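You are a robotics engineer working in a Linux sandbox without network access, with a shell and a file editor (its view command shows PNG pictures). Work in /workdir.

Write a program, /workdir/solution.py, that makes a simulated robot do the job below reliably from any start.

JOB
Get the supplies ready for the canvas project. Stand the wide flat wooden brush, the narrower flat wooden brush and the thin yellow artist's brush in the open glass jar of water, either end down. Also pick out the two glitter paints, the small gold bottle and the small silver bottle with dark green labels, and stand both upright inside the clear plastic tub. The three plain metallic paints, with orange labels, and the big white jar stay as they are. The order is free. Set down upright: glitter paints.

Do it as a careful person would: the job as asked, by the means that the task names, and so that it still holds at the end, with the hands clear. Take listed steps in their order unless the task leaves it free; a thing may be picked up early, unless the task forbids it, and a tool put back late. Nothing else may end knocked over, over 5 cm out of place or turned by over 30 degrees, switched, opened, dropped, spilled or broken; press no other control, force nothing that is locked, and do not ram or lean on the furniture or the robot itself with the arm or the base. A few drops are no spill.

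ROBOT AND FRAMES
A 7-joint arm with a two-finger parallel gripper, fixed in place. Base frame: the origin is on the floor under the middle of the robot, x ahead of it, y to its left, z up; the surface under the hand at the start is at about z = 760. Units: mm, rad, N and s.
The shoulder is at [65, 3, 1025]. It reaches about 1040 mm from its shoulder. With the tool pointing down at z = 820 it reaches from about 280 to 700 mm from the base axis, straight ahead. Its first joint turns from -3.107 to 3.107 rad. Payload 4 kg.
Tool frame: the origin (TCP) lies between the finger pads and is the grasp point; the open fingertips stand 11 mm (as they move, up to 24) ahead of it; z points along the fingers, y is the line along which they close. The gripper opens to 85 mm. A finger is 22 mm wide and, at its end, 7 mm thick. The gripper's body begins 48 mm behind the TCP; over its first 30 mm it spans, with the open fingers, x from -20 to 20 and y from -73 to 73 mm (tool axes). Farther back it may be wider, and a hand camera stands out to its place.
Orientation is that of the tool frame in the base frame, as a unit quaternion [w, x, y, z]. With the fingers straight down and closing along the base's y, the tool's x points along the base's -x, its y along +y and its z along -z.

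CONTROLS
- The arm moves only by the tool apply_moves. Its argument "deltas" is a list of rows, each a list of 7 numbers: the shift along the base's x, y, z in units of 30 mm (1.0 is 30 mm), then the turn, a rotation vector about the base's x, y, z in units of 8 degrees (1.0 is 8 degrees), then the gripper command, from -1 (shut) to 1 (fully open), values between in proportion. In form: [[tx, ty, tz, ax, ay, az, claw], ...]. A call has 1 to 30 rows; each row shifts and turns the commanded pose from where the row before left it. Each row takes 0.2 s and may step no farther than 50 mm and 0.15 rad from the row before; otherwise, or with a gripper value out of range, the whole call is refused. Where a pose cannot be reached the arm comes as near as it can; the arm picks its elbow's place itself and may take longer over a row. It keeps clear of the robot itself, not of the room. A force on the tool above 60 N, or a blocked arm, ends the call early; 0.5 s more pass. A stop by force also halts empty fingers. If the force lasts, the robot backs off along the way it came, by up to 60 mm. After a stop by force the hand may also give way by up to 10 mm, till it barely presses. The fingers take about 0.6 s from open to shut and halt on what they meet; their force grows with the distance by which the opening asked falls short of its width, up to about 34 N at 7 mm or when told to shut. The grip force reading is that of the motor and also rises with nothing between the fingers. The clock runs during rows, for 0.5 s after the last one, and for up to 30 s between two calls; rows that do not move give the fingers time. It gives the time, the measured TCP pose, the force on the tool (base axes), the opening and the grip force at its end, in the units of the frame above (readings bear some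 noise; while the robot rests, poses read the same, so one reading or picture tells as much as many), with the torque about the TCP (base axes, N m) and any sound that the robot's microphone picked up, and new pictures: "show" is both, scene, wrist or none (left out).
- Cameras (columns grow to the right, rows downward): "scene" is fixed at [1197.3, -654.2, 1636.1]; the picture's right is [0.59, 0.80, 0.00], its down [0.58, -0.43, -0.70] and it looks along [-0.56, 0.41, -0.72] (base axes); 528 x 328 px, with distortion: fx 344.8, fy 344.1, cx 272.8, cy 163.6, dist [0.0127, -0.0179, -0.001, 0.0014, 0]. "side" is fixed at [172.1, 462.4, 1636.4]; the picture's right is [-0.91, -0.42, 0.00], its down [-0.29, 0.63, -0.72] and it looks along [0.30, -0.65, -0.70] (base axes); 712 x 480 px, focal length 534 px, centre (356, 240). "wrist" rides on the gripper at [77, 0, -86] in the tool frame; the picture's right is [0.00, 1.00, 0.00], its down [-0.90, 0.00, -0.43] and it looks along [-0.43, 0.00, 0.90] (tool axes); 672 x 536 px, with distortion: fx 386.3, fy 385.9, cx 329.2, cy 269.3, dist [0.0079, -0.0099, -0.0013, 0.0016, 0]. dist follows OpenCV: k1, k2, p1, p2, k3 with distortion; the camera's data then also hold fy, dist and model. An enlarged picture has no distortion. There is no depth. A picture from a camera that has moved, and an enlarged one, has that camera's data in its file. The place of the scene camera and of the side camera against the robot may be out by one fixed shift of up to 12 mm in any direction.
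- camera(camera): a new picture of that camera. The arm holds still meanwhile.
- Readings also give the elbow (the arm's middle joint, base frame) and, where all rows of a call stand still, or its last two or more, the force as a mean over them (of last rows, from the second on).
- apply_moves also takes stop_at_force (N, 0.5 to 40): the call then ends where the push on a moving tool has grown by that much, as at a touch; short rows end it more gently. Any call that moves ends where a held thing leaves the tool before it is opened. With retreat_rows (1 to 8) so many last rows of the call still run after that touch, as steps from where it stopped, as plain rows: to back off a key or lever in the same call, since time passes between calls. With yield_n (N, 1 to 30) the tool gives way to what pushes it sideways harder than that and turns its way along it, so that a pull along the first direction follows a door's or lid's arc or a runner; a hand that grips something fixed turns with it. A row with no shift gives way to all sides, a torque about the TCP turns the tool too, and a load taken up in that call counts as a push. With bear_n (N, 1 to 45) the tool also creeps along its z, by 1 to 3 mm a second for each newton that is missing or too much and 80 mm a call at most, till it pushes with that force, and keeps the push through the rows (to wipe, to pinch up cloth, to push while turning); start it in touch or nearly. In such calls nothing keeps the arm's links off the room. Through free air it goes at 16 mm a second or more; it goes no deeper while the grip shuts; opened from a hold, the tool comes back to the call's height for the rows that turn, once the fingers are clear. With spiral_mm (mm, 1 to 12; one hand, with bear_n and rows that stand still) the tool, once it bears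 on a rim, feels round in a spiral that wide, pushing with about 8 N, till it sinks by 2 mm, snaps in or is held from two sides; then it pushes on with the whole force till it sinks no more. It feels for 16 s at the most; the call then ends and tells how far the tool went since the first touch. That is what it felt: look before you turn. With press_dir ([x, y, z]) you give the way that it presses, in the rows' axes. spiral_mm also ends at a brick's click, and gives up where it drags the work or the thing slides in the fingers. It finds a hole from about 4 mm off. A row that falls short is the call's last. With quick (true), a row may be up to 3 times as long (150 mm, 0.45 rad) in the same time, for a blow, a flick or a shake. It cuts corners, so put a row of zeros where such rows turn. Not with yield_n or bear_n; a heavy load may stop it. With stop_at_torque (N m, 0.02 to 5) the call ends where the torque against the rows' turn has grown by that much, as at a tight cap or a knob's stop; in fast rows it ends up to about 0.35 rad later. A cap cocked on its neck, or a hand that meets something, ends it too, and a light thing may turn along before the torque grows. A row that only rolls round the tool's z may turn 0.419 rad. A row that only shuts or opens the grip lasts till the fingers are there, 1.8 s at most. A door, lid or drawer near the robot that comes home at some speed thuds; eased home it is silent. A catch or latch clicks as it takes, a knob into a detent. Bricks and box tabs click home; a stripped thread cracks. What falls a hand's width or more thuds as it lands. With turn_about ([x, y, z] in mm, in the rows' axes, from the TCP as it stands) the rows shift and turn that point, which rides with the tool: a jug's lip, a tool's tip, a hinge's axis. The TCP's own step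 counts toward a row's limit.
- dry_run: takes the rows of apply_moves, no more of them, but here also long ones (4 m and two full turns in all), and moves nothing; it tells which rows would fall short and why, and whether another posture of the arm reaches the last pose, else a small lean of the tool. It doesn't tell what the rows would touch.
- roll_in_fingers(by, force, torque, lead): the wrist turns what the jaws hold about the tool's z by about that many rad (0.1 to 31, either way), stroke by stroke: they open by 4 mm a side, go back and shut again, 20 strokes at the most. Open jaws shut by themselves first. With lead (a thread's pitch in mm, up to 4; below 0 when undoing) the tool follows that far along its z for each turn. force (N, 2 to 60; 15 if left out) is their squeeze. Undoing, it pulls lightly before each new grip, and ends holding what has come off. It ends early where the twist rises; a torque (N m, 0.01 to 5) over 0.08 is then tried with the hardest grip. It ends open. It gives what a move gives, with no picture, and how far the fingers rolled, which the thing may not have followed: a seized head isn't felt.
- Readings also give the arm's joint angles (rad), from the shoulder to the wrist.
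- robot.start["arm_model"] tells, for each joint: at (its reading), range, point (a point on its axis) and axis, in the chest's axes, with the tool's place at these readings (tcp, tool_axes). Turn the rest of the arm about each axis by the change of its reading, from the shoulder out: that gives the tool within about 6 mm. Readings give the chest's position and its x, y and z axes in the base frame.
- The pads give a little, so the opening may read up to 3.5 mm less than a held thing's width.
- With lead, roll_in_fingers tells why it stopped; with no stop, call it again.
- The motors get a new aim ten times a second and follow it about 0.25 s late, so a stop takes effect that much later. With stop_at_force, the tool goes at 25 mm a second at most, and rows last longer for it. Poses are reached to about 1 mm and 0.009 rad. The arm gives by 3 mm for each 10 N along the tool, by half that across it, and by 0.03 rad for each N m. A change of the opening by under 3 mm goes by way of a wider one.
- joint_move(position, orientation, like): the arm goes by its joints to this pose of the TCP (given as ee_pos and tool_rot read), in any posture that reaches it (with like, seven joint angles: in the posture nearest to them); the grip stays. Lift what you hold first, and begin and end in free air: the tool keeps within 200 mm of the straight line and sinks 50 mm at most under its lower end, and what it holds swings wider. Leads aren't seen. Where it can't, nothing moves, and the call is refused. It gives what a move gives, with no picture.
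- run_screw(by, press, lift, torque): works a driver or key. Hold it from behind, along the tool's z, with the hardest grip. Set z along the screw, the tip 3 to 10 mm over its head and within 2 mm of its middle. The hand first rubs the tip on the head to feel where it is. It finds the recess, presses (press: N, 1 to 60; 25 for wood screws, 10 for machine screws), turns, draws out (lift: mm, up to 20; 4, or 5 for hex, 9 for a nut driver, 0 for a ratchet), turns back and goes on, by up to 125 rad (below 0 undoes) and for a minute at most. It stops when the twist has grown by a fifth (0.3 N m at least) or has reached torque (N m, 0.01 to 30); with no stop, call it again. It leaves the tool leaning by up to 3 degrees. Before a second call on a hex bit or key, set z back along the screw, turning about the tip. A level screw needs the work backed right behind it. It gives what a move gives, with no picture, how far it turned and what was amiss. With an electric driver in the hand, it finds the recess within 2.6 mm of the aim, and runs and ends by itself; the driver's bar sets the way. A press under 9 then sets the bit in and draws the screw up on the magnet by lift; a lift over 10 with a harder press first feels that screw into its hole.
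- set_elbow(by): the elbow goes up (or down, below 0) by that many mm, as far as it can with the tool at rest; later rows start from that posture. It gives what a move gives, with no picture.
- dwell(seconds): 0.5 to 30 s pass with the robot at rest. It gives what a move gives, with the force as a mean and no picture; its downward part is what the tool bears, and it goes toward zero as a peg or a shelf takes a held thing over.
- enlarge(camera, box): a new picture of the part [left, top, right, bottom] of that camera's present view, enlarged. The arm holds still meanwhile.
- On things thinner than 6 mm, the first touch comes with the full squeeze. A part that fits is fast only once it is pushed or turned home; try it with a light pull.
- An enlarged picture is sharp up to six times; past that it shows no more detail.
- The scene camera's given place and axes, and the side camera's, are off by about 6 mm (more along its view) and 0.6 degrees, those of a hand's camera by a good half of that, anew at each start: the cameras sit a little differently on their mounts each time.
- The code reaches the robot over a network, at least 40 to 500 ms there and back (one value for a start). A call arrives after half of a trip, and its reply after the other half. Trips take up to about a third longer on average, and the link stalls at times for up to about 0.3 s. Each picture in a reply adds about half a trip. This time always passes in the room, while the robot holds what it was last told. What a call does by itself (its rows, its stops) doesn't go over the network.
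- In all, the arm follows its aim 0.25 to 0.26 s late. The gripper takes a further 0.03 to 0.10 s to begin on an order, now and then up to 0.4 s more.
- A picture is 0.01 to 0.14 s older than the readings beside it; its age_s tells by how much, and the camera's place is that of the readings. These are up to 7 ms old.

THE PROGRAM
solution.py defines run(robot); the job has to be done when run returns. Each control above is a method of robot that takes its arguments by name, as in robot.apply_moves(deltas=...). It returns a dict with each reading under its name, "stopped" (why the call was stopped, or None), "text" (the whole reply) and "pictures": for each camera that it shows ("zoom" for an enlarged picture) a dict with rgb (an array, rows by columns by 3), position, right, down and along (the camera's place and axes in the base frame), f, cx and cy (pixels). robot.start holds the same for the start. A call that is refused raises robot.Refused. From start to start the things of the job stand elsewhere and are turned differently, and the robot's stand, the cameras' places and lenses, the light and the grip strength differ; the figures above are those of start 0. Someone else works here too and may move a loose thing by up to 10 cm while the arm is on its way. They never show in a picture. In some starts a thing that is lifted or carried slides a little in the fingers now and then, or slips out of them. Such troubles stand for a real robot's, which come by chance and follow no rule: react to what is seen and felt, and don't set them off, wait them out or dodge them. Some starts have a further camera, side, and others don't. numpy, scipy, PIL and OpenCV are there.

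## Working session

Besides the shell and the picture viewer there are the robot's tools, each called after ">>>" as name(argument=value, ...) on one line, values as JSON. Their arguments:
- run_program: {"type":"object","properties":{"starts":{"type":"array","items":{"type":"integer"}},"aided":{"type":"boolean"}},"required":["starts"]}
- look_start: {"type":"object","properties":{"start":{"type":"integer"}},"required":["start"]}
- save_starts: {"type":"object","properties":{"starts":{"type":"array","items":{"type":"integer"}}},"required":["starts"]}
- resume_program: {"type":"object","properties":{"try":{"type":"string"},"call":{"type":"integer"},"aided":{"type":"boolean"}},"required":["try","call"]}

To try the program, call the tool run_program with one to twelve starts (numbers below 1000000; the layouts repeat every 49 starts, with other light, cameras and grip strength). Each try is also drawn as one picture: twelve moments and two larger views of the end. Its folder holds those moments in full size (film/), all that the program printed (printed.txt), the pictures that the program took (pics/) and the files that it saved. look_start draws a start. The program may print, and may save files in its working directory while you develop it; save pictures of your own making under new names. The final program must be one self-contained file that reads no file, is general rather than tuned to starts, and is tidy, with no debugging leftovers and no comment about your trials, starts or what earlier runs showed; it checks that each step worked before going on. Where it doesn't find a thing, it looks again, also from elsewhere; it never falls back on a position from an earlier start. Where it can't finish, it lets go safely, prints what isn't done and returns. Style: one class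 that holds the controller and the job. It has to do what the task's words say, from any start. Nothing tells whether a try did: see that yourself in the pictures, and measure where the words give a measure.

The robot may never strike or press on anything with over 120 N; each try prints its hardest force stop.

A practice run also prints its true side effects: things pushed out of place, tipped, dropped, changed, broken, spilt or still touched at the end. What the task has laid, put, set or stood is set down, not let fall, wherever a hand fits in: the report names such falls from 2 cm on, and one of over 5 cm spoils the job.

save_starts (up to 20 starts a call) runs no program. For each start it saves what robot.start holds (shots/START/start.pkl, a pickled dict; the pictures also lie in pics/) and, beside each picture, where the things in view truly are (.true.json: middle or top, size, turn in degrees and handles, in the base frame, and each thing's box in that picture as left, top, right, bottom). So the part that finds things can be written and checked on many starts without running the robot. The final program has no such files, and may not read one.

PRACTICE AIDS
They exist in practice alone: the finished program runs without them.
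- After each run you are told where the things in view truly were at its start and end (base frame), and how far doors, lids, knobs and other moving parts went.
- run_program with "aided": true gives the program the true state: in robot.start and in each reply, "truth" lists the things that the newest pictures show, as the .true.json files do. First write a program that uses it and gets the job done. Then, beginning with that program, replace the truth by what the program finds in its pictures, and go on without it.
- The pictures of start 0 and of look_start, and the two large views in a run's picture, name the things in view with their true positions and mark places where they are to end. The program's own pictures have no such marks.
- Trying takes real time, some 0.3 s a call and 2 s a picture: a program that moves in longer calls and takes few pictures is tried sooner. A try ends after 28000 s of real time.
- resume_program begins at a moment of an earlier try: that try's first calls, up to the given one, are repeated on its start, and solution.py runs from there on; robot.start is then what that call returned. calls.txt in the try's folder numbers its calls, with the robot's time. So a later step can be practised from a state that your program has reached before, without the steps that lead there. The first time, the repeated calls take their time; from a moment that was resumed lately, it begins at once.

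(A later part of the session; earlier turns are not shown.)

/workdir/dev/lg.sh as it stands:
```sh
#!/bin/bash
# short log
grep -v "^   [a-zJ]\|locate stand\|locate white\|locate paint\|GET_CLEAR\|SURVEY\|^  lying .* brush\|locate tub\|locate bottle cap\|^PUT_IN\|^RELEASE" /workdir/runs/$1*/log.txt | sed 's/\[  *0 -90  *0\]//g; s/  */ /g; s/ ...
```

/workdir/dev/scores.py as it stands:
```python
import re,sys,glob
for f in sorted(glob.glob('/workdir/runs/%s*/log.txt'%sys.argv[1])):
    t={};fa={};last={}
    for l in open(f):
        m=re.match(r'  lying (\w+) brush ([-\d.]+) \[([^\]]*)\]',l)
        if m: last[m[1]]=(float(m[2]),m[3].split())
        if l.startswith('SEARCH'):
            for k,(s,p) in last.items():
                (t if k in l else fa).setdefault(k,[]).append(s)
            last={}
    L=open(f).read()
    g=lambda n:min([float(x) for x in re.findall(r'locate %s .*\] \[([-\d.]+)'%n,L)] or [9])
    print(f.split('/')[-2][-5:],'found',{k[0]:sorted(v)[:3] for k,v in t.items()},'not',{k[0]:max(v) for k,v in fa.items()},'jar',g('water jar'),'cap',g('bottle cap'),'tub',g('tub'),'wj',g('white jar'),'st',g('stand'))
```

>>> run_program(starts=[1030,1033,1034,1035,1036,1037,1038,1039,1040,1042,1043,1044])

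```text
start 1030: the program ran to its end; ended at 793 s after 386 calls; force stops 0; side effects: none; picture: runs/020_start1030/film.png
truly, at the start (base frame, mm): wide chip brush middle [686.0, -182.0, 803.0], turned -10.0 degrees; rinsing jar middle [361.0, -558.0, 817.0], turned -79.0 degrees; round display stand middle [904.0, -116.0, 794.0], turned -90.0 degrees; narrow chip brush middle [682.0, -138.0, 806.0], turned -6.0 degrees; yellow artist brush middle [675.0, -114.0, 802.0], turned 0.0 degrees; gold glitter paint bottle middle [865.0, -7.0, 867.0], turned -93.0 degrees; clear mixing tub middle [843.0, -117.0, 854.0], turned -90.0 degrees; silver glitter paint bottle middle [889.0, -38.0, 867.0], turned -76.0 degrees
truly, at the end (base frame, mm): wide chip brush middle [360.0, -578.0, 852.0], turned 85.0 degrees; rinsing jar middle [361.0, -558.0, 817.0], turned -79.0 degrees; round display stand middle [904.0, -116.0, 794.0], turned -90.0 degrees; narrow chip brush middle [359.0, -569.0, 851.0], turned 85.0 degrees; yellow artist brush middle [363.0, -554.0, 847.0], turned 87.0 degrees; gold glitter paint bottle middle [865.0, -118.0, 871.0], turned -65.0 degrees; clear mixing tub middle [843.0, -117.0, 854.0], turned -90.0 degrees; silver glitter paint bottle middle [822.0, -113.0, 871.0], turned -62.0 degrees; silver glitter paint flip lid middle [821.0, -113.0, 923.0], turned to 0.0 degrees (shut 0.0, open 150.0); black bottle cap middle [822.0, -113.0, 912.0], turned -62.0 degrees; gold glitter paint flip lid middle [865.0, -118.0, 923.0], turned to -0.0 degrees (shut 0.0, open 150.0); black bottle cap middle [865.0, -118.0, 912.0], turned -65.0 degrees; brown jar lid middle [961.0, -90.0, 945.0], turned -89.0 degrees; gold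 paint flip lid middle [911.0, -172.0, 919.0], turned to -0.0 degrees (shut 0.0, open 150.0); black bottle cap middle [911.0, -172.0, 908.0], turned -98.0 degrees; base paint jar middle [961.0, -90.0, 885.0], turned -89.0 degrees
truly, parts that move: pearl paint flip lid turns from 0 (shut) to 150 (open) degrees: -0 at the start, -0 to -0 on the way, -0 at the end; gold paint flip lid turns from 0 (shut) to 150 (open) degrees: -0 at the start, -0 to -0 on the way, -0 at the end; silver paint flip lid turns from 0 (shut) to 150 (open) degrees: -0 at the start, -0 to -0 on the way, -0 at the end; silver glitter paint flip lid turns from 0 (shut) to 150 (open) degrees: -0 at the start, -0 to -0 on the way, 0 at the end; gold glitter paint flip lid turns from 0 (shut) to 150 (open) degrees: -0 at the start, -0 to -0 on the way, -0 at the end
Setback: a place is out of reach
Done.

start 1033: the program ran to its end; ended at 673 s after 325 calls; force stops 0; side effects: none; picture: runs/020_start1033/film.png
truly, at the start (base frame, mm): wide chip brush middle [686.0, -132.0, 803.0], turned -10.0 degrees; rinsing jar middle [349.0, -206.0, 817.0], turned -127.0 degrees; round display stand middle [904.0, -66.0, 794.0], turned -90.0 degrees; narrow chip brush middle [682.0, -88.0, 806.0], turned -6.0 degrees; yellow artist brush middle [675.0, -64.0, 802.0], turned 0.0 degrees; gold glitter paint bottle middle [865.0, 43.0, 867.0], turned -93.0 degrees; clear mixing tub middle [843.0, -67.0, 854.0], turned -90.0 degrees; silver glitter paint bottle middle [889.0, 12.0, 867.0], turned -76.0 degrees
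truly, at the end (base frame, mm): wide chip brush middle [344.0, -226.0, 852.0], turned 77.0 degrees; rinsing jar middle [349.0, -206.0, 817.0], turned -127.0 degrees; round display stand middle [904.0, -66.0, 794.0], turned -90.0 degrees; narrow chip brush middle [346.0, -217.0, 851.0], turned 76.0 degrees; yellow artist brush middle [350.0, -203.0, 847.0], turned 75.0 degrees; gold glitter paint bottle middle [866.0, -68.0, 871.0], turned -60.0 degrees; clear mixing tub middle [843.0, -67.0, 854.0], turned -90.0 degrees; silver glitter paint bottle middle [822.0, -66.0, 871.0], turned -56.0 degrees; silver glitter paint flip lid middle [822.0, -66.0, 923.0], turned to -0.0 degrees (shut 0.0, open 150.0); black bottle cap middle [822.0, -66.0, 912.0], turned -56.0 degrees; gold glitter paint flip lid middle [865.0, -68.0, 923.0], turned to -0.0 degrees (shut 0.0, open 150.0); black bottle cap middle [866.0, -68.0, 912.0], turned -60.0 degrees; brown jar lid middle [961.0, -40.0, 945.0], turned -89.0 degrees; gold paint flip lid middle [911.0, -122.0, 919.0], turned to -0.0 degrees (shut 0.0, open 150.0); black bottle cap middle [911.0, -122.0, 908.0], turned -98.0 degrees; base paint jar middle [961.0, -40.0, 885.0], turned -89.0 degrees
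truly, parts that move: pearl paint flip lid turns from 0 (shut) to 150 (open) degrees: -0 at the start, -0 to -0 on the way, -0 at the end; gold paint flip lid turns from 0 (shut) to 150 (open) degrees: -0 at the start, -0 to -0 on the way, -0 at the end; silver paint flip lid turns from 0 (shut) to 150 (open) degrees: -0 at the start, -0 to -0 on the way, -0 at the end; silver glitter paint flip lid turns from 0 (shut) to 150 (open) degrees: -0 at the start, -0 to -0 on the way, -0 at the end; gold glitter paint flip lid turns from 0 (shut) to 150 (open) degrees: -0 at the start, -0 to -0 on the way, -0 at the end
Done.

start 1034: the program ran to its end; ended at 691 s after 325 calls; force stops 0; side effects: none; picture: runs/020_start1034/film.png
truly, at the start (base frame, mm): wide chip brush middle [686.0, -132.0, 803.0], turned -10.0 degrees; rinsing jar middle [396.0, -360.0, 817.0], turned -106.0 degrees; round display stand middle [904.0, -66.0, 794.0], turned -90.0 degrees; narrow chip brush middle [682.0, -88.0, 806.0], turned -6.0 degrees; yellow artist brush middle [675.0, -64.0, 802.0], turned 0.0 degrees; gold glitter paint bottle middle [865.0, 43.0, 867.0], turned -93.0 degrees; clear mixing tub middle [843.0, -67.0, 854.0], turned -90.0 degrees; silver glitter paint bottle middle [889.0, 12.0, 867.0], turned -76.0 degrees
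truly, at the end (base frame, mm): wide chip brush middle [392.0, -380.0, 852.0], turned 80.0 degrees; rinsing jar middle [396.0, -360.0, 817.0], turned -106.0 degrees; round display stand middle [904.0, -66.0, 794.0], turned -90.0 degrees; narrow chip brush middle [395.0, -371.0, 852.0], turned 79.0 degrees; yellow artist brush middle [397.0, -356.0, 847.0], turned 77.0 degrees; gold glitter paint bottle middle [864.0, -68.0, 871.0], turned -61.0 degrees; clear mixing tub middle [843.0, -67.0, 854.0], turned -90.0 degrees; silver glitter paint bottle middle [821.0, -64.0, 871.0], turned -56.0 degrees; silver glitter paint flip lid middle [821.0, -64.0, 923.0], turned to -0.0 degrees (shut 0.0, open 150.0); black bottle cap middle [821.0, -64.0, 912.0], turned -56.0 degrees; gold glitter paint flip lid middle [864.0, -68.0, 923.0], turned to -0.0 degrees (shut 0.0, open 150.0); black bottle cap middle [864.0, -68.0, 912.0], turned -61.0 degrees; brown jar lid middle [961.0, -40.0, 945.0], turned -89.0 degrees; gold paint flip lid middle [911.0, -122.0, 919.0], turned to -0.0 degrees (shut 0.0, open 150.0); black bottle cap middle [911.0, -122.0, 908.0], turned -98.0 degrees; base paint jar middle [961.0, -40.0, 885.0], turned -89.0 degrees
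truly, parts that move: pearl paint flip lid turns from 0 (shut) to 150 (open) degrees: -0 at the start, -0 to -0 on the way, -0 at the end; gold paint flip lid turns from 0 (shut) to 150 (open) degrees: -0 at the start, -0 to -0 on the way, -0 at the end; silver paint flip lid turns from 0 (shut) to 150 (open) degrees: -0 at the start, -0 to -0 on the way, -0 at the end; silver glitter paint flip lid turns from 0 (shut) to 150 (open) degrees: -0 at the start, -0 to -0 on the way, -0 at the end; gold glitter paint flip lid turns from 0 (shut) to 150 (open) degrees: -0 at the start, -0 to -0 on the way, -0 at the end
Done.

start 1035: the program ran to its end; ended at 717 s after 338 calls; force stops 0; side effects: none; picture: runs/020_start1035/film.png
truly, at the start (base frame, mm): wide chip brush middle [686.0, -232.0, 803.0], turned -10.0 degrees; rinsing jar middle [308.0, -458.0, 817.0], turned 146.0 degrees; round display stand middle [904.0, -166.0, 794.0], turned -90.0 degrees; narrow chip brush middle [682.0, -188.0, 806.0], turned -6.0 degrees; yellow artist brush middle [675.0, -164.0, 802.0], turned 0.0 degrees; gold glitter paint bottle middle [865.0, -57.0, 867.0], turned -93.0 degrees; clear mixing tub middle [843.0, -167.0, 854.0], turned -90.0 degrees; silver glitter paint bottle middle [889.0, -88.0, 867.0], turned -76.0 degrees; drop cloth middle [643.0, -191.0, 763.0]; zip bag middle [723.0, -68.0, 789.0]
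truly, at the end (base frame, mm): wide chip brush middle [300.0, -477.0, 852.0], turned 71.0 degrees; rinsing jar middle [308.0, -458.0, 817.0], turned 146.0 degrees; round display stand middle [904.0, -166.0, 794.0], turned -90.0 degrees; narrow chip brush middle [306.0, -469.0, 852.0], turned 71.0 degrees; yellow artist brush middle [312.0, -456.0, 848.0], turned 75.0 degrees; gold glitter paint bottle middle [866.0, -171.0, 871.0], turned -66.0 degrees; clear mixing tub middle [843.0, -167.0, 854.0], turned -90.0 degrees; silver glitter paint bottle middle [822.0, -163.0, 871.0], turned -67.0 degrees; silver glitter paint flip lid middle [822.0, -163.0, 923.0], turned to -0.0 degrees (shut 0.0, open 150.0); black bottle cap middle [822.0, -163.0, 912.0], turned -67.0 degrees; gold glitter paint flip lid middle [865.0, -171.0, 923.0], turned to -0.0 degrees (shut 0.0, open 150.0); black bottle cap middle [866.0, -171.0, 912.0], turned -66.0 degrees; brown jar lid middle [961.0, -140.0, 945.0], turned -89.0 degrees; gold paint flip lid middle [911.0, -222.0, 919.0], turned to -0.0 degrees (shut 0.0, open 150.0); black bottle cap middle [911.0, -222.0, 908.0], turned -98.0 degrees; base paint jar middle [961.0, -140.0, 885.0], turned -89.0 degrees
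truly, parts that move: pearl paint flip lid turns from 0 (shut) to 150 (open) degrees: -0 at the start, -0 to -0 on the way, -0 at the end; gold paint flip lid turns from 0 (shut) to 150 (open) degrees: -0 at the start, -0 to -0 on the way, -0 at the end; silver paint flip lid turns from 0 (shut) to 150 (open) degrees: -0 at the start, -0 to -0 on the way, -0 at the end; silver glitter paint flip lid turns from 0 (shut) to 150 (open) degrees: -0 at the start, -0 to -0 on the way, -0 at the end; gold glitter paint flip lid turns from 0 (shut) to 150 (open) degrees: -0 at the start, -0 to -0 on the way, -0 at the end
Done.

start 1036: the program ran to its end; ended at 846 s after 348 calls; force stops 0; side effects: none; picture: runs/020_start1036/film.png
truly, at the start (base frame, mm): wide chip brush middle [686.0, -132.0, 803.0], turned -10.0 degrees; rinsing jar middle [285.0, -217.0, 817.0], turned 158.0 degrees; round display stand middle [904.0, -66.0, 794.0], turned -90.0 degrees; narrow chip brush middle [682.0, -88.0, 806.0], turned -6.0 degrees; yellow artist brush middle [675.0, -64.0, 802.0], turned 0.0 degrees; gold glitter paint bottle middle [865.0, 43.0, 867.0], turned -93.0 degrees; clear mixing tub middle [843.0, -67.0, 854.0], turned -90.0 degrees; silver glitter paint bottle middle [889.0, 12.0, 867.0], turned -76.0 degrees
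truly, at the end (base frame, mm): wide chip brush middle [276.0, -235.0, 852.0], turned 63.0 degrees; rinsing jar middle [285.0, -217.0, 817.0], turned 158.0 degrees; round display stand middle [904.0, -66.0, 794.0], turned -90.0 degrees; narrow chip brush middle [280.0, -227.0, 852.0], turned 64.0 degrees; yellow artist brush middle [285.0, -213.0, 847.0], turned 64.0 degrees; gold glitter paint bottle middle [867.0, -68.0, 871.0], turned -61.0 degrees; clear mixing tub middle [843.0, -67.0, 854.0], turned -90.0 degrees; silver glitter paint bottle middle [821.0, -65.0, 871.0], turned -56.0 degrees; silver glitter paint flip lid middle [821.0, -66.0, 923.0], turned to -0.0 degrees (shut 0.0, open 150.0); black bottle cap middle [821.0, -65.0, 912.0], turned -56.0 degrees; gold glitter paint flip lid middle [867.0, -69.0, 923.0], turned to -0.0 degrees (shut 0.0, open 150.0); black bottle cap middle [867.0, -68.0, 912.0], turned -61.0 degrees; brown jar lid middle [961.0, -40.0, 945.0], turned -89.0 degrees; gold paint flip lid middle [911.0, -122.0, 919.0], turned to -0.0 degrees (shut 0.0, open 150.0); black bottle cap middle [911.0, -122.0, 908.0], turned -98.0 degrees; base paint jar middle [961.0, -40.0, 885.0], turned -89.0 degrees
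truly, parts that move: pearl paint flip lid turns from 0 (shut) to 150 (open) degrees: -0 at the start, -0 to -0 on the way, -0 at the end; gold paint flip lid turns from 0 (shut) to 150 (open) degrees: -0 at the start, -0 to -0 on the way, -0 at the end; silver paint flip lid turns from 0 (shut) to 150 (open) degrees: -0 at the start, -0 to -0 on the way, -0 at the end; silver glitter paint flip lid turns from 0 (shut) to 150 (open) degrees: -0 at the start, -0 to -0 on the way, -0 at the end; gold glitter paint flip lid turns from 0 (shut) to 150 (open) degrees: -0 at the start, -0 to -0 on the way, -0 at the end
Done.

start 1037: the program ran to its end; ended at 1127 s after 505 calls; force stops 0; side effects: none; picture: runs/020_start1037/film.png
truly, at the start (base frame, mm): wide chip brush middle [686.0, -32.0, 803.0], turned -10.0 degrees; rinsing jar middle [286.0, -331.0, 817.0], turned 84.0 degrees; round display stand middle [904.0, 34.0, 794.0], turned -90.0 degrees; narrow chip brush middle [682.0, 12.0, 806.0], turned -6.0 degrees; yellow artist brush middle [675.0, 36.0, 802.0], turned 0.0 degrees; gold glitter paint bottle middle [865.0, 143.0, 867.0], turned -93.0 degrees; clear mixing tub middle [843.0, 33.0, 854.0], turned -90.0 degrees; silver glitter paint bottle middle [889.0, 112.0, 867.0], turned -76.0 degrees
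truly, at the end (base frame, mm): wide chip brush middle [277.0, -349.0, 852.0], turned 65.0 degrees; rinsing jar middle [286.0, -331.0, 817.0], turned 84.0 degrees; round display stand middle [904.0, 34.0, 794.0], turned -90.0 degrees; narrow chip brush middle [280.0, -341.0, 851.0], turned 65.0 degrees; yellow artist brush middle [286.0, -327.0, 847.0], turned 61.0 degrees; gold glitter paint bottle middle [864.0, 35.0, 871.0], turned -55.0 degrees; clear mixing tub middle [843.0, 33.0, 854.0], turned -90.0 degrees; silver glitter paint bottle middle [824.0, 34.0, 871.0], turned -56.0 degrees; silver glitter paint flip lid middle [824.0, 34.0, 923.0], turned to -0.0 degrees (shut 0.0, open 150.0); black bottle cap middle [824.0, 34.0, 912.0], turned -56.0 degrees; gold glitter paint flip lid middle [864.0, 35.0, 923.0], turned to -0.0 degrees (shut 0.0, open 150.0); black bottle cap middle [864.0, 35.0, 912.0], turned -55.0 degrees; brown jar lid middle [961.0, 60.0, 945.0], turned -89.0 degrees; gold paint flip lid middle [911.0, -22.0, 919.0], turned to -0.0 degrees (shut 0.0, open 150.0); black bottle cap middle [911.0, -22.0, 908.0], turned -98.0 degrees; pearl paint flip lid middle [885.0, -68.0, 919.0], turned to -0.0 degrees (shut 0.0, open 150.0)
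truly, parts that move: pearl paint flip lid turns from 0 (shut) to 150 (open) degrees: -0 at the start, -0 to -0 on the way, -0 at the end; gold paint flip lid turns from 0 (shut) to 150 (open) degrees: -0 at the start, -0 to -0 on the way, -0 at the end; silver paint flip lid turns from 0 (shut) to 150 (open) degrees: -0 at the start, -0 to -0 on the way, -0 at the end; silver glitter paint flip lid turns from 0 (shut) to 150 (open) degrees: -0 at the start, -0 to -0 on the way, -0 at the end; gold glitter paint flip lid turns from 0 (shut) to 150 (open) degrees: -0 at the start, -0 to -0 on the way, -0 at the end
Done.

start 1038: the program ran to its end; ended at 714 s after 335 calls; force stops 0; side effects: none; picture: runs/020_start1038/film.png
truly, at the start (base frame, mm): wide chip brush middle [686.0, -132.0, 803.0], turned -10.0 degrees; rinsing jar middle [356.0, -137.0, 817.0], turned 97.0 degrees; round display stand middle [904.0, -66.0, 794.0], turned -90.0 degrees; narrow chip brush middle [682.0, -88.0, 806.0], turned -6.0 degrees; yellow artist brush middle [675.0, -64.0, 802.0], turned 0.0 degrees; gold glitter paint bottle middle [865.0, 43.0, 867.0], turned -93.0 degrees; clear mixing tub middle [843.0, -67.0, 854.0], turned -90.0 degrees; silver glitter paint bottle middle [889.0, 12.0, 867.0], turned -76.0 degrees; drop cloth middle [643.0, -91.0, 763.0]; zip bag middle [723.0, 32.0, 789.0]; gold glitter paint flip lid middle [865.0, 43.0, 919.0], turned to -0.0 degrees (shut 0.0, open 150.0); black bottle cap middle [865.0, 43.0, 908.0], turned -93.0 degrees
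truly, at the end (base frame, mm): wide chip brush middle [353.0, -157.0, 852.0], turned 84.0 degrees; rinsing jar middle [356.0, -137.0, 817.0], turned 97.0 degrees; round display stand middle [904.0, -66.0, 794.0], turned -90.0 degrees; narrow chip brush middle [356.0, -148.0, 852.0], turned 83.0 degrees; yellow artist brush middle [359.0, -134.0, 848.0], turned 87.0 degrees; gold glitter paint bottle middle [866.0, -68.0, 871.0], turned -60.0 degrees; clear mixing tub middle [843.0, -67.0, 854.0], turned -90.0 degrees; silver glitter paint bottle middle [822.0, -66.0, 871.0], turned -66.0 degrees; silver glitter paint flip lid middle [821.0, -66.0, 923.0], turned to -0.0 degrees (shut 0.0, open 150.0); black bottle cap middle [822.0, -66.0, 912.0], turned -66.0 degrees; gold glitter paint flip lid middle [865.0, -68.0, 923.0], turned to -0.0 degrees (shut 0.0, open 150.0); black bottle cap middle [866.0, -68.0, 912.0], turned -60.0 degrees; brown jar lid middle [961.0, -40.0, 945.0], turned -89.0 degrees; gold paint flip lid middle [911.0, -122.0, 919.0], turned to -0.0 degrees (shut 0.0, open 150.0); black bottle cap middle [911.0, -122.0, 908.0], turned -98.0 degrees; base paint jar middle [961.0, -40.0, 885.0], turned -89.0 degrees
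truly, parts that move: gold glitter paint flip lid turns from 0 (shut) to 150 (open) degrees: -0 at the start, -0 to -0 on the way, -0 at the end; pearl paint flip lid turns from 0 (shut) to 150 (open) degrees: -0 at the start, -0 to -0 on the way, -0 at the end; gold paint flip lid turns from 0 (shut) to 150 (open) degrees: -0 at the start, -0 to -0 on the way, -0 at the end; silver paint flip lid turns from 0 (shut) to 150 (open) degrees: -0 at the start, -0 to -0 on the way, -0 at the end; silver glitter paint flip lid turns from 0 (shut) to 150 (open) degrees: -0 at the start, -0 to 0.1 on the way, -0 at the end
Done.

start 1039: the program ran to its end; ended at 783 s after 325 calls; force stops 0; side effects: none; picture: runs/020_start1039/film.png
truly, at the start (base frame, mm): wide chip brush middle [686.0, -132.0, 803.0], turned -10.0 degrees; rinsing jar middle [266.0, -420.0, 817.0], turned 59.0 degrees; round display stand middle [904.0, -66.0, 794.0], turned -90.0 degrees; narrow chip brush middle [682.0, -88.0, 806.0], turned -6.0 degrees; yellow artist brush middle [675.0, -64.0, 802.0], turned 0.0 degrees; gold glitter paint bottle middle [865.0, 43.0, 867.0], turned -93.0 degrees; clear mixing tub middle [843.0, -67.0, 854.0], turned -90.0 degrees; silver glitter paint bottle middle [889.0, 12.0, 867.0], turned -76.0 degrees
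truly, at the end (base frame, mm): wide chip brush middle [256.0, -438.0, 852.0], turned 60.0 degrees; rinsing jar middle [266.0, -420.0, 817.0], turned 59.0 degrees; round display stand middle [904.0, -66.0, 794.0], turned -90.0 degrees; narrow chip brush middle [261.0, -430.0, 851.0], turned 60.0 degrees; yellow artist brush middle [268.0, -417.0, 847.0], turned 60.0 degrees; gold glitter paint bottle middle [867.0, -67.0, 871.0], turned -60.0 degrees; clear mixing tub middle [843.0, -67.0, 854.0], turned -90.0 degrees; silver glitter paint bottle middle [821.0, -65.0, 871.0], turned -66.0 degrees; silver glitter paint flip lid middle [821.0, -65.0, 923.0], turned to -0.0 degrees (shut 0.0, open 150.0); black bottle cap middle [821.0, -65.0, 912.0], turned -66.0 degrees; gold glitter paint flip lid middle [867.0, -67.0, 923.0], turned to -0.0 degrees (shut 0.0, open 150.0); black bottle cap middle [867.0, -67.0, 912.0], turned -60.0 degrees; brown jar lid middle [961.0, -40.0, 945.0], turned -89.0 degrees; gold paint flip lid middle [911.0, -122.0, 919.0], turned to -0.0 degrees (shut 0.0, open 150.0); black bottle cap middle [911.0, -122.0, 908.0], turned -98.0 degrees; base paint jar middle [961.0, -40.0, 885.0], turned -89.0 degrees
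truly, parts that move: pearl paint flip lid turns from 0 (shut) to 150 (open) degrees: -0 at the start, -0 to -0 on the way, -0 at the end; gold paint flip lid turns from 0 (shut) to 150 (open) degrees: -0 at the start, -0 to -0 on the way, -0 at the end; silver paint flip lid turns from 0 (shut) to 150 (open) degrees: -0 at the start, -0 to -0 on the way, -0 at the end; silver glitter paint flip lid turns from 0 (shut) to 150 (open) degrees: -0 at the start, -0 to 0.1 on the way, -0 at the end; gold glitter paint flip lid turns from 0 (shut) to 150 (open) degrees: -0 at the start, -0 to -0 on the way, -0 at the end
Done.

start 1040: the program ran to its end; ended at 706 s after 325 calls; force stops 0; side effects: none; picture: runs/020_start1040/film.png
truly, at the start (base frame, mm): wide chip brush middle [686.0, -82.0, 803.0], turned -10.0 degrees; rinsing jar middle [381.0, -14.0, 817.0], turned -57.0 degrees; round display stand middle [904.0, -16.0, 794.0], turned -90.0 degrees; narrow chip brush middle [682.0, -38.0, 806.0], turned -6.0 degrees; yellow artist brush middle [675.0, -14.0, 802.0], turned 0.0 degrees; gold glitter paint bottle middle [865.0, 93.0, 867.0], turned -93.0 degrees; clear mixing tub middle [843.0, -17.0, 854.0], turned -90.0 degrees; silver glitter paint bottle middle [889.0, 62.0, 867.0], turned -76.0 degrees
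truly, at the end (base frame, mm): wide chip brush middle [386.0, -34.0, 852.0], turned 105.0 degrees; rinsing jar middle [381.0, -14.0, 817.0], turned -57.0 degrees; round display stand middle [904.0, -16.0, 794.0], turned -90.0 degrees; narrow chip brush middle [384.0, -25.0, 852.0], turned 105.0 degrees; yellow artist brush middle [386.0, -9.0, 848.0], turned 111.0 degrees; gold glitter paint bottle middle [866.0, -17.0, 871.0], turned -60.0 degrees; clear mixing tub middle [843.0, -17.0, 854.0], turned -90.0 degrees; silver glitter paint bottle middle [823.0, -17.0, 871.0], turned -61.0 degrees; silver glitter paint flip lid middle [822.0, -17.0, 923.0], turned to -0.0 degrees (shut 0.0, open 150.0); black bottle cap middle [823.0, -17.0, 912.0], turned -61.0 degrees; gold glitter paint flip lid middle [866.0, -17.0, 923.0], turned to -0.0 degrees (shut 0.0, open 150.0); black bottle cap middle [866.0, -17.0, 912.0], turned -60.0 degrees; brown jar lid middle [961.0, 10.0, 945.0], turned -89.0 degrees; gold paint flip lid middle [911.0, -72.0, 919.0], turned to -0.0 degrees (shut 0.0, open 150.0); black bottle cap middle [911.0, -72.0, 908.0], turned -98.0 degrees; base paint jar middle [961.0, 10.0, 885.0], turned -89.0 degrees
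truly, parts that move: pearl paint flip lid turns from 0 (shut) to 150 (open) degrees: -0 at the start, -0 to -0 on the way, -0 at the end; gold paint flip lid turns from 0 (shut) to 150 (open) degrees: -0 at the start, -0 to -0 on the way, -0 at the end; silver paint flip lid turns from 0 (shut) to 150 (open) degrees: -0 at the start, -0 to -0 on the way, -0 at the end; silver glitter paint flip lid turns from 0 (shut) to 150 (open) degrees: -0 at the start, -0 to 0.1 on the way, -0 at the end; gold glitter paint flip lid turns from 0 (shut) to 150 (open) degrees: -0 at the start, -0 to -0 on the way, -0 at the end
Done.

start 1042: the program ran to its end; ended at 732 s after 336 calls; force stops 0; side effects: none; picture: runs/020_start1042/film.png
truly, at the start (base frame, mm): wide chip brush middle [686.0, -182.0, 803.0], turned -10.0 degrees; rinsing jar middle [300.0, -535.0, 817.0], turned -73.0 degrees; round display stand middle [904.0, -116.0, 794.0], turned -90.0 degrees; narrow chip brush middle [682.0, -138.0, 806.0], turned -6.0 degrees; yellow artist brush middle [675.0, -114.0, 802.0], turned 0.0 degrees; gold glitter paint bottle middle [865.0, -7.0, 867.0], turned -93.0 degrees; clear mixing tub middle [843.0, -117.0, 854.0], turned -90.0 degrees; silver glitter paint bottle middle [889.0, -38.0, 867.0], turned -76.0 degrees
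truly, at the end (base frame, mm): wide chip brush middle [295.0, -555.0, 852.0], turned 75.0 degrees; rinsing jar middle [300.0, -535.0, 817.0], turned -73.0 degrees; round display stand middle [904.0, -116.0, 794.0], turned -90.0 degrees; narrow chip brush middle [296.0, -545.0, 852.0], turned 75.0 degrees; yellow artist brush middle [301.0, -531.0, 848.0], turned 75.0 degrees; gold glitter paint bottle middle [865.0, -120.0, 871.0], turned -66.0 degrees; clear mixing tub middle [843.0, -117.0, 854.0], turned -90.0 degrees; silver glitter paint bottle middle [823.0, -114.0, 871.0], turned -71.0 degrees; silver glitter paint flip lid middle [822.0, -114.0, 923.0], turned to -0.0 degrees (shut 0.0, open 150.0); black bottle cap middle [823.0, -114.0, 912.0], turned -71.0 degrees; gold glitter paint flip lid middle [865.0, -120.0, 923.0], turned to -0.0 degrees (shut 0.0, open 150.0); black bottle cap middle [865.0, -120.0, 912.0], turned -66.0 degrees; brown jar lid middle [961.0, -90.0, 945.0], turned -89.0 degrees; gold paint flip lid middle [911.0, -172.0, 919.0], turned to -0.0 degrees (shut 0.0, open 150.0); black bottle cap middle [911.0, -172.0, 908.0], turned -98.0 degrees; base paint jar middle [961.0, -90.0, 885.0], turned -89.0 degrees
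truly, parts that move: pearl paint flip lid turns from 0 (shut) to 150 (open) degrees: -0 at the start, -0 to -0 on the way, -0 at the end; gold paint flip lid turns from 0 (shut) to 150 (open) degrees: -0 at the start, -0 to -0 on the way, -0 at the end; silver paint flip lid turns from 0 (shut) to 150 (open) degrees: -0 at the start, -0 to -0 on the way, -0 at the end; silver glitter paint flip lid turns from 0 (shut) to 150 (open) degrees: -0 at the start, -0 to 0.1 on the way, -0 at the end; gold glitter paint flip lid turns from 0 (shut) to 150 (open) degrees: -0 at the start, -0 to -0 on the way, -0 at the end
Done.

start 1043: the program ran to its end; ended at 805 s after 347 calls; force stops 0; side effects: none; picture: runs/020_start1043/film.png
truly, at the start (base frame, mm): wide chip brush middle [686.0, -82.0, 803.0], turned -10.0 degrees; rinsing jar middle [355.0, -60.0, 817.0], turned 35.0 degrees; round display stand middle [904.0, -16.0, 794.0], turned -90.0 degrees; narrow chip brush middle [682.0, -38.0, 806.0], turned -6.0 degrees; yellow artist brush middle [675.0, -14.0, 802.0], turned 0.0 degrees; gold glitter paint bottle middle [865.0, 93.0, 867.0], turned -93.0 degrees; clear mixing tub middle [843.0, -17.0, 854.0], turned -90.0 degrees; silver glitter paint bottle middle [889.0, 62.0, 867.0], turned -76.0 degrees
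truly, at the end (base frame, mm): wide chip brush middle [357.0, -80.0, 852.0], turned 96.0 degrees; rinsing jar middle [355.0, -60.0, 817.0], turned 35.0 degrees; round display stand middle [904.0, -16.0, 794.0], turned -90.0 degrees; narrow chip brush middle [356.0, -71.0, 851.0], turned 96.0 degrees; yellow artist brush middle [356.0, -56.0, 847.0], turned 97.0 degrees; gold glitter paint bottle middle [862.0, -17.0, 871.0], turned -57.0 degrees; clear mixing tub middle [843.0, -17.0, 854.0], turned -90.0 degrees; silver glitter paint bottle middle [821.0, -16.0, 871.0], turned -56.0 degrees; silver glitter paint flip lid middle [821.0, -16.0, 923.0], turned to 0.0 degrees (shut 0.0, open 150.0); black bottle cap middle [821.0, -16.0, 912.0], turned -56.0 degrees; gold glitter paint flip lid middle [862.0, -17.0, 923.0], turned to -0.0 degrees (shut 0.0, open 150.0); black bottle cap middle [862.0, -17.0, 912.0], turned -57.0 degrees; brown jar lid middle [961.0, 10.0, 945.0], turned -89.0 degrees; gold paint flip lid middle [911.0, -72.0, 919.0], turned to -0.0 degrees (shut 0.0, open 150.0); black bottle cap middle [911.0, -72.0, 908.0], turned -98.0 degrees; base paint jar middle [961.0, 10.0, 885.0], turned -89.0 degrees
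truly, parts that move: pearl paint flip lid turns from 0 (shut) to 150 (open) degrees: -0 at the start, -0 to -0 on the way, -0 at the end; gold paint flip lid turns from 0 (shut) to 150 (open) degrees: -0 at the start, -0 to -0 on the way, -0 at the end; silver paint flip lid turns from 0 (shut) to 150 (open) degrees: -0 at the start, -0 to -0 on the way, -0 at the end; silver glitter paint flip lid turns from 0 (shut) to 150 (open) degrees: -0 at the start, -0 to -0 on the way, 0 at the end; gold glitter paint flip lid turns from 0 (shut) to 150 (open) degrees: -0 at the start, -0 to -0 on the way, -0 at the end
Done.

start 1044: the program ran to its end; ended at 698 s after 325 calls; force stops 0; side effects: none; picture: runs/020_start1044/film.png
truly, at the start (base frame, mm): wide chip brush middle [686.0, -132.0, 803.0], turned -10.0 degrees; rinsing jar middle [402.0, -203.0, 817.0], turned -63.0 degrees; round display stand middle [904.0, -66.0, 794.0], turned -90.0 degrees; narrow chip brush middle [682.0, -88.0, 806.0], turned -6.0 degrees; yellow artist brush middle [675.0, -64.0, 802.0], turned 0.0 degrees; gold glitter paint bottle middle [865.0, 43.0, 867.0], turned -93.0 degrees; clear mixing tub middle [843.0, -67.0, 854.0], turned -90.0 degrees; silver glitter paint bottle middle [889.0, 12.0, 867.0], turned -76.0 degrees
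truly, at the end (base frame, mm): wide chip brush middle [400.0, -223.0, 852.0], turned 83.0 degrees; rinsing jar middle [402.0, -203.0, 817.0], turned -63.0 degrees; round display stand middle [904.0, -66.0, 794.0], turned -90.0 degrees; narrow chip brush middle [401.0, -214.0, 851.0], turned 84.0 degrees; yellow artist brush middle [404.0, -199.0, 847.0], turned 86.0 degrees; gold glitter paint bottle middle [865.0, -67.0, 871.0], turned -60.0 degrees; clear mixing tub middle [843.0, -67.0, 854.0], turned -90.0 degrees; silver glitter paint bottle middle [822.0, -66.0, 871.0], turned -56.0 degrees; silver glitter paint flip lid middle [822.0, -66.0, 923.0], turned to -0.0 degrees (shut 0.0, open 150.0); black bottle cap middle [822.0, -66.0, 912.0], turned -56.0 degrees; gold glitter paint flip lid middle [865.0, -67.0, 923.0], turned to -0.0 degrees (shut 0.0, open 150.0); black bottle cap middle [865.0, -67.0, 912.0], turned -60.0 degrees; brown jar lid middle [961.0, -40.0, 945.0], turned -89.0 degrees; gold paint flip lid middle [911.0, -122.0, 919.0], turned to -0.0 degrees (shut 0.0, open 150.0); black bottle cap middle [911.0, -122.0, 908.0], turned -98.0 degrees; base paint jar middle [961.0, -40.0, 885.0], turned -89.0 degrees
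truly, parts that move: pearl paint flip lid turns from 0 (shut) to 150 (open) degrees: -0 at the start, -0 to -0 on the way, -0 at the end; gold paint flip lid turns from 0 (shut) to 150 (open) degrees: -0 at the start, -0 to -0 on the way, -0 at the end; silver paint flip lid turns from 0 (shut) to 150 (open) degrees: -0 at the start, -0 to -0 on the way, -0 at the end; silver glitter paint flip lid turns from 0 (shut) to 150 (open) degrees: -0 at the start, -0 to -0 on the way, -0 at the end; gold glitter paint flip lid turns from 0 (shut) to 150 (open) degrees: -0 at the start, -0 to -0 on the way, -0 at the end
Done.
```

```bash
cd /workdir; python3 dev/scores.py 020; grep -h END runs/020*/log.txt | tr '\n' ' '; echo; grep -B8 -A6 "out of reach$" runs/020_start1030/log.txt | sed 's/  */ /g' | cut -c1-170; dev/lg.sh 020_start1037 140 | head -50
```

```text
t1030 found {'w': [1.71, 1.89], 'n': [1.78, 1.8, 1.81], 'y': [1.76, 1.78, 1.78]} not {'n': 1.26, 'w': 1.43, 'y': 0.79} jar 0.67 cap 0.97 tub 0.74 wj 0.92 st 0.74
t1033 found {'w': [1.83], 'n': [1.76, 1.81, 1.84], 'y': [1.59, 1.7, 1.71]} not {'w': 1.35, 'n': 0.85, 'y': 0.91} jar 0.72 cap 0.98 tub 0.38 wj 0.96 st 0.73
t1034 found {'w': [1.98], 'n': [1.82, 1.86, 1.88], 'y': [1.77, 1.81, 1.81]} not {'w': 1.37, 'n': 0.96, 'y': 0.86} jar 0.57 cap 1.11 tub 0.3 wj 0.95 st 0.61
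t1035 found {'w': [1.77, 1.78], 'n': [1.72, 1.76, 1.78], 'y': [1.65, 1.83, 1.83]} not {'w': 1.35, 'n': 0.9, 'y': 0.87} jar 0.69 cap 0.94 tub 0.87 wj 0.95 st 0.76
t1036 found {'w': [1.88], 'n': [1.79, 1.82, 1.82], 'y': [1.78, 1.79, 1.8]} not {'w': 1.41, 'n': 0.93, 'y': 0.87} jar 0.64 cap 1.01 tub 0.25 wj 0.97 st 0.66
t1037 found {'w': [1.88], 'n': [1.82, 1.87, 1.9], 'y': [1.74, 1.74, 1.76]} not {'w': 1.38, 'n': 0.82, 'y': 0.84} jar 0.67 cap 0.92 tub 0.22 wj 0.97 st 0.7
t1038 found {'w': [1.88], 'n': [1.7, 1.81, 1.82], 'y': [1.71, 1.71, 1.73]} not {'w': 1.32, 'n': 0.97, 'y': 0.89} jar 0.6 cap 1.02 tub 0.52 wj 0.95 st 0.72
t1039 found {'w': [1.78], 'n': [1.75, 1.78, 1.81], 'y': [1.76, 1.77, 1.78]} not {'w': 1.4, 'n': 0.84, 'y': 0.86} jar 0.68 cap 0.96 tub 0.49 wj 0.94 st 0.88
t1040 found {'w': [1.93], 'n': [1.8, 1.85, 1.86], 'y': [1.69, 1.7, 1.7]} not {'w': 1.36, 'n': 1.2, 'y': 0.86} jar 0.69 cap 0.98 tub 0.48 wj 0.96 st 0.76
t1042 found {'w': [1.85], 'n': [1.74, 1.79, 1.79], 'y': [1.74, 1.75, 1.76]} not {'w': 1.34, 'n': 0.97, 'y': 0.81} jar 0.55 cap 0.92 tub 0.61 wj 0.98 st 0.83
t1043 found {'w': [1.87], 'n': [1.75, 1.82, 1.82], 'y': [1.71, 1.71, 1.71]} not {'w': 1.36, 'n': 1.22, 'y': 0.94} jar 0.64 cap 0.99 tub 0.2 wj 0.91 st 0.84
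t1044 found {'w': [1.93], 'n': [1.75, 1.84, 1.85], 'y': [1.77, 1.77, 1.79]} not {'w': 1.34, 'n': 0.98, 'y': 1.36} jar 0.73 cap 1.02 tub 0.43 wj 0.94 st 0.71
END real 2193 END real 1755 END real 1778 END real 1868 END real 2240 END real 2629 END real 1882 END real 2053 END real 1822 END real 1952 END real 2029 END real 1747 
 mv [ 635.7 -177.3 843.5] [168 29 -19] err [-1.8 0.1 -0.3] q [-0.6 0.7 -0.1 1.7 -0.9 0.5 -1.9] w 20.9 g 28.3 t 148.1 
PUT_IN_JAR real 322
 mv [ 635.7 -177.3 1040. ] [168 29 -19] err [ 1.5 -1.6 -0.7] q [-0.5 0.5 0.1 1.5 -0.7 1. -2.4] w 20.9 g 29.2 t 150.0 
 DRY FAIL [ 366.5 -581.1 900.5] [-97 -70 0]
 mv [ 635.7 -177.3 1080. ] [168 29 -19] err [ 1.2 -1.1 -0.7] q [-0.5 0.4 0.1 1.4 -0.6 1.1 -2.5] w 20.9 g 28.9 t 151.2 
 JM REFUSED [ 460. -513. 1080.] [-0.91 0.2 0. 1.3 0. 1.3 -0.84] it found no way there; nothing moved
 jm [ 459.8 -513.4 1080. ] [-97 -31 0] err [177.1 335. -0.7] q [-0.5 0.4 0.1 1.4 -0.6 1.1 -2.5] w 20.9 g 28.9 t 151.2 
 DRY FAIL [ 366.5 -581.1 900.5] [-97 -70 0]
PRINT Setback: a place is out of reach
GET_CLEAR real 334
SET_ASIDE real 334
 mv [ 545.4 -115.8 888.7] [-97 6 0] err [ 0.9 -0.2 -0.5] q [-0.4 0.6 -0.1 1.5 -0.1 1. -1.4] w 20.9 g 29.1 t 156.6 
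 mv [ 545.4 -115.8 808.7] [-97 6 0] err [-0.6 -0.7 -1.3] q [-0.4 0.7 -0.1 1.6 -0.1 0.8 -1.4] w 20.9 g 29.0 t 160.4 {'stop_at_force': 4} 
 mv [ 545.4 -115.8 766.7] [-97 6 0] err [-0.1 -0.3 19.9] q [-0.4 0.8 -0.1 1.6 -0.1 0.8 -1.4] w 20.9 g 28.4 t 163.0 {'stop_at_force': 2} stopped in row 9: the force on the
RELEASE real 431
 locate water jar [282.4 -329.2 760,] [0.75, 0.6, 0.41, 0.3, 0.29, 0.27, 0.24]
SEARCH [660,23.] {'wide': '[685,-31.1 803.1] [170 24 -19]', 'narrow': '[681.7 13.1 806.2] [174 25 -4]', 'yellow': '[673.8 37.5 801.5] [180 2
 locate wide [685.1 -31.5 803.1] [170 24 -19] [1.92, 1.92]
PICK wide [685,-31.1 803.1] [170 24 -19] room 3.1 open 32 hold [48.5 0.1 12.42] hand [634.8 -26.4 793.9] [168 29 -20]
HOLD 47.0 8.0 12.4
 locate water jar [286.1 -330.6 760,] [0.88, 0.85, 0.23, 0.22, 0.2, 0.19]
HOLD 47.0 8.0 12.4
SEARCH [286,-331.] {}
SEARCH [660,23.] {'narrow': '[680.4 13.3 806.6] [174 26 -11]', 'yellow': '[673.8 37.7 802.3] [180 26 0]'}
DRAG [633.8 10.7 814.5] [173 32 -11] 0 room 50.0 [35,0.1 28,] [-3,-26,0.]
SEARCH [660,23.] {'narrow': '[679.9 0.2 805.4] [175 26 -14]', 'yellow': '[672.7 37.5 801.8] [180 27 0]'}
 locate narrow [680.3 -0.7 805.4] [175 26 -14] [1.85, 1.85]
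PICK narrow [679.9 0.2 805.4] [175 26 -14] room 5.2 open 32 hold [48.5 0.1 12.42] hand [629.7 1,794.6] [174 32 -14]
HOLD 48.5 8.0 12.4
 locate water jar [283.6 -330.3 760,] [0.71, 0.46, 0.26, 0.25, 0.19, 0.15]
HOLD 47.0 8.0 12.4
SEARCH [284,-330.] {}
SEARCH [660,23.] {'yellow': '[672.5 37.6 801.9] [180 27 0]'}
 locate yellow [672.2 36.5 801.9] [180 27 0] [2.1, 2.1]
PICK yellow [672.5 37.6 801.9] [180 27 0] room 50.0 open 22 hold [45,0.1 12.85] hand [625.4 36.8 792.6] [-180 33 0]
HOLD 43.5 8.0 12.8
 locate water jar [283.5 -330.4 760,] [0.67, 0.41, 0.2, 0.15, 0.15, 0.13]
HOLD 46.5 12.0 12.8
SEARCH [284,-330.] {}
STAND tub [842.4 34.5] wj [960.7 61.2] bar -4.33 [864,144.] -2.81 [889,113.] -3.25 [910,-21.] -5.41 [929,-84.] -5.94 [885,-67.] -5.98
PICK bottle [864.1 144.2 872,] room 7.8 open 38 hold [39,0.79 13,] hand [856.6 149.6 920.2] [-36 -45 0]
STAND tub [842.5 34.4] wj [960.8 61.3] bar -4.01 [865,37.] -3.02 [889,113.] -3.25 [910,-21.] -4.77 [929,-84.] -5.87 [885,-67.] -5.91
PICK bottle [888.6 113.3 872,] room 7.7 open 38 hold [39,0.87 13,] hand [880.7 115.8 921,] [-18 -40 0]
STAND tub [842.5 34.4] wj [960.9 61.2] bar -4.01 [865,38.] -2.98 [910,-21.] -4.71 [885,-67.] -5.98 [929,-84.] -6.00
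 lying fallen bottle 0.85 [1019.1 108.5 827.5] [0 4 0]; 0.73 [1017.3 131.8 856.6] [117 -34 0]; 0.71 [1036.1 23.6 867.7] [283 -33 0];
 lying fallen bottle 0.73 [1023.1 138,832.7] [98 3 0]; 0.72 [1050.9 144,800.3] [107 -9 0]; 0.72 [1047.4 141.2 808.1] [109 -15 0];
 lying fallen bottle 0.99 [821.2 34.5 876,] [214 -89 0]; 0.93 [821.5 34.5 876.1] [342 -89 0]; 0.91 [821.6 34.4 875.8] [11 -89 0];
 settle [821.2 34.5 876,] [214 -89 0] -> 0.89 0.67 [821.3 34.5 874.5] [213 -90 0]
FALLEN [821.3 34.5 874.5] [213 -90 0]
PICK bottle [821.3 34.5 874.5] [213 -90 0] room 12.3 open 38 hold [39,1.05 13,] hand [814.8 34.2 924.8] [2 -30 0]
STAND tub [842.7 34.5] wj [960.6 61.3] bar -4.01 [864,37.] -2.93 [910,-21.] -4.73 [885,-67.] -5.89 [928,-84.] -6.03
 lying fallen bottle 0.74 [1043.5 30.2 835.7] [13 6 0]; 0.72 [1019.4 135.6 857.8] [128 -37 0]; 0.72 [1024.3 132.7 837.3] [98 -2 0];
 lying fallen bottle 0.74 [1103.7 94.6 782.3] [3 -5 0]; 0.72 [1050.6 142.8 802.5] [107 -10 0]; 0.72 [1014.3 143.9 839.3] [109 -5 0];
 lying fallen bottle 0.96 [820.1 33.1 877.1] [60 -91 0]; 0.95 [820.7 33.2 876.2] [352 -91 0]; 0.93 [820.5 33.3 876.9] [144 -90 0];
 settle [820.1 33.1 877.1] [60 -91 0] -> 0.85 0.67 [820.3 33.7 877.5] [62 -88 0]
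FALLEN [820.3 33.7 877.5] [62 -88 0]
PICK bottle [820.3 33.7 877.5] [62 -88 0] room 11.3 open 38 hold [39,1.05 13,] hand [814.4 34.7 927.8] [3 -29 -2]
STAND tub [842.6 34.5] wj [960,61.4] bar -3.95 [865,38.] -2.89 [824,37.] -3.10 [910,-21.] -4.80 [929,-84.] -5.89 [885,-67.] -5.91
PRINT Done.
END real 2629
```

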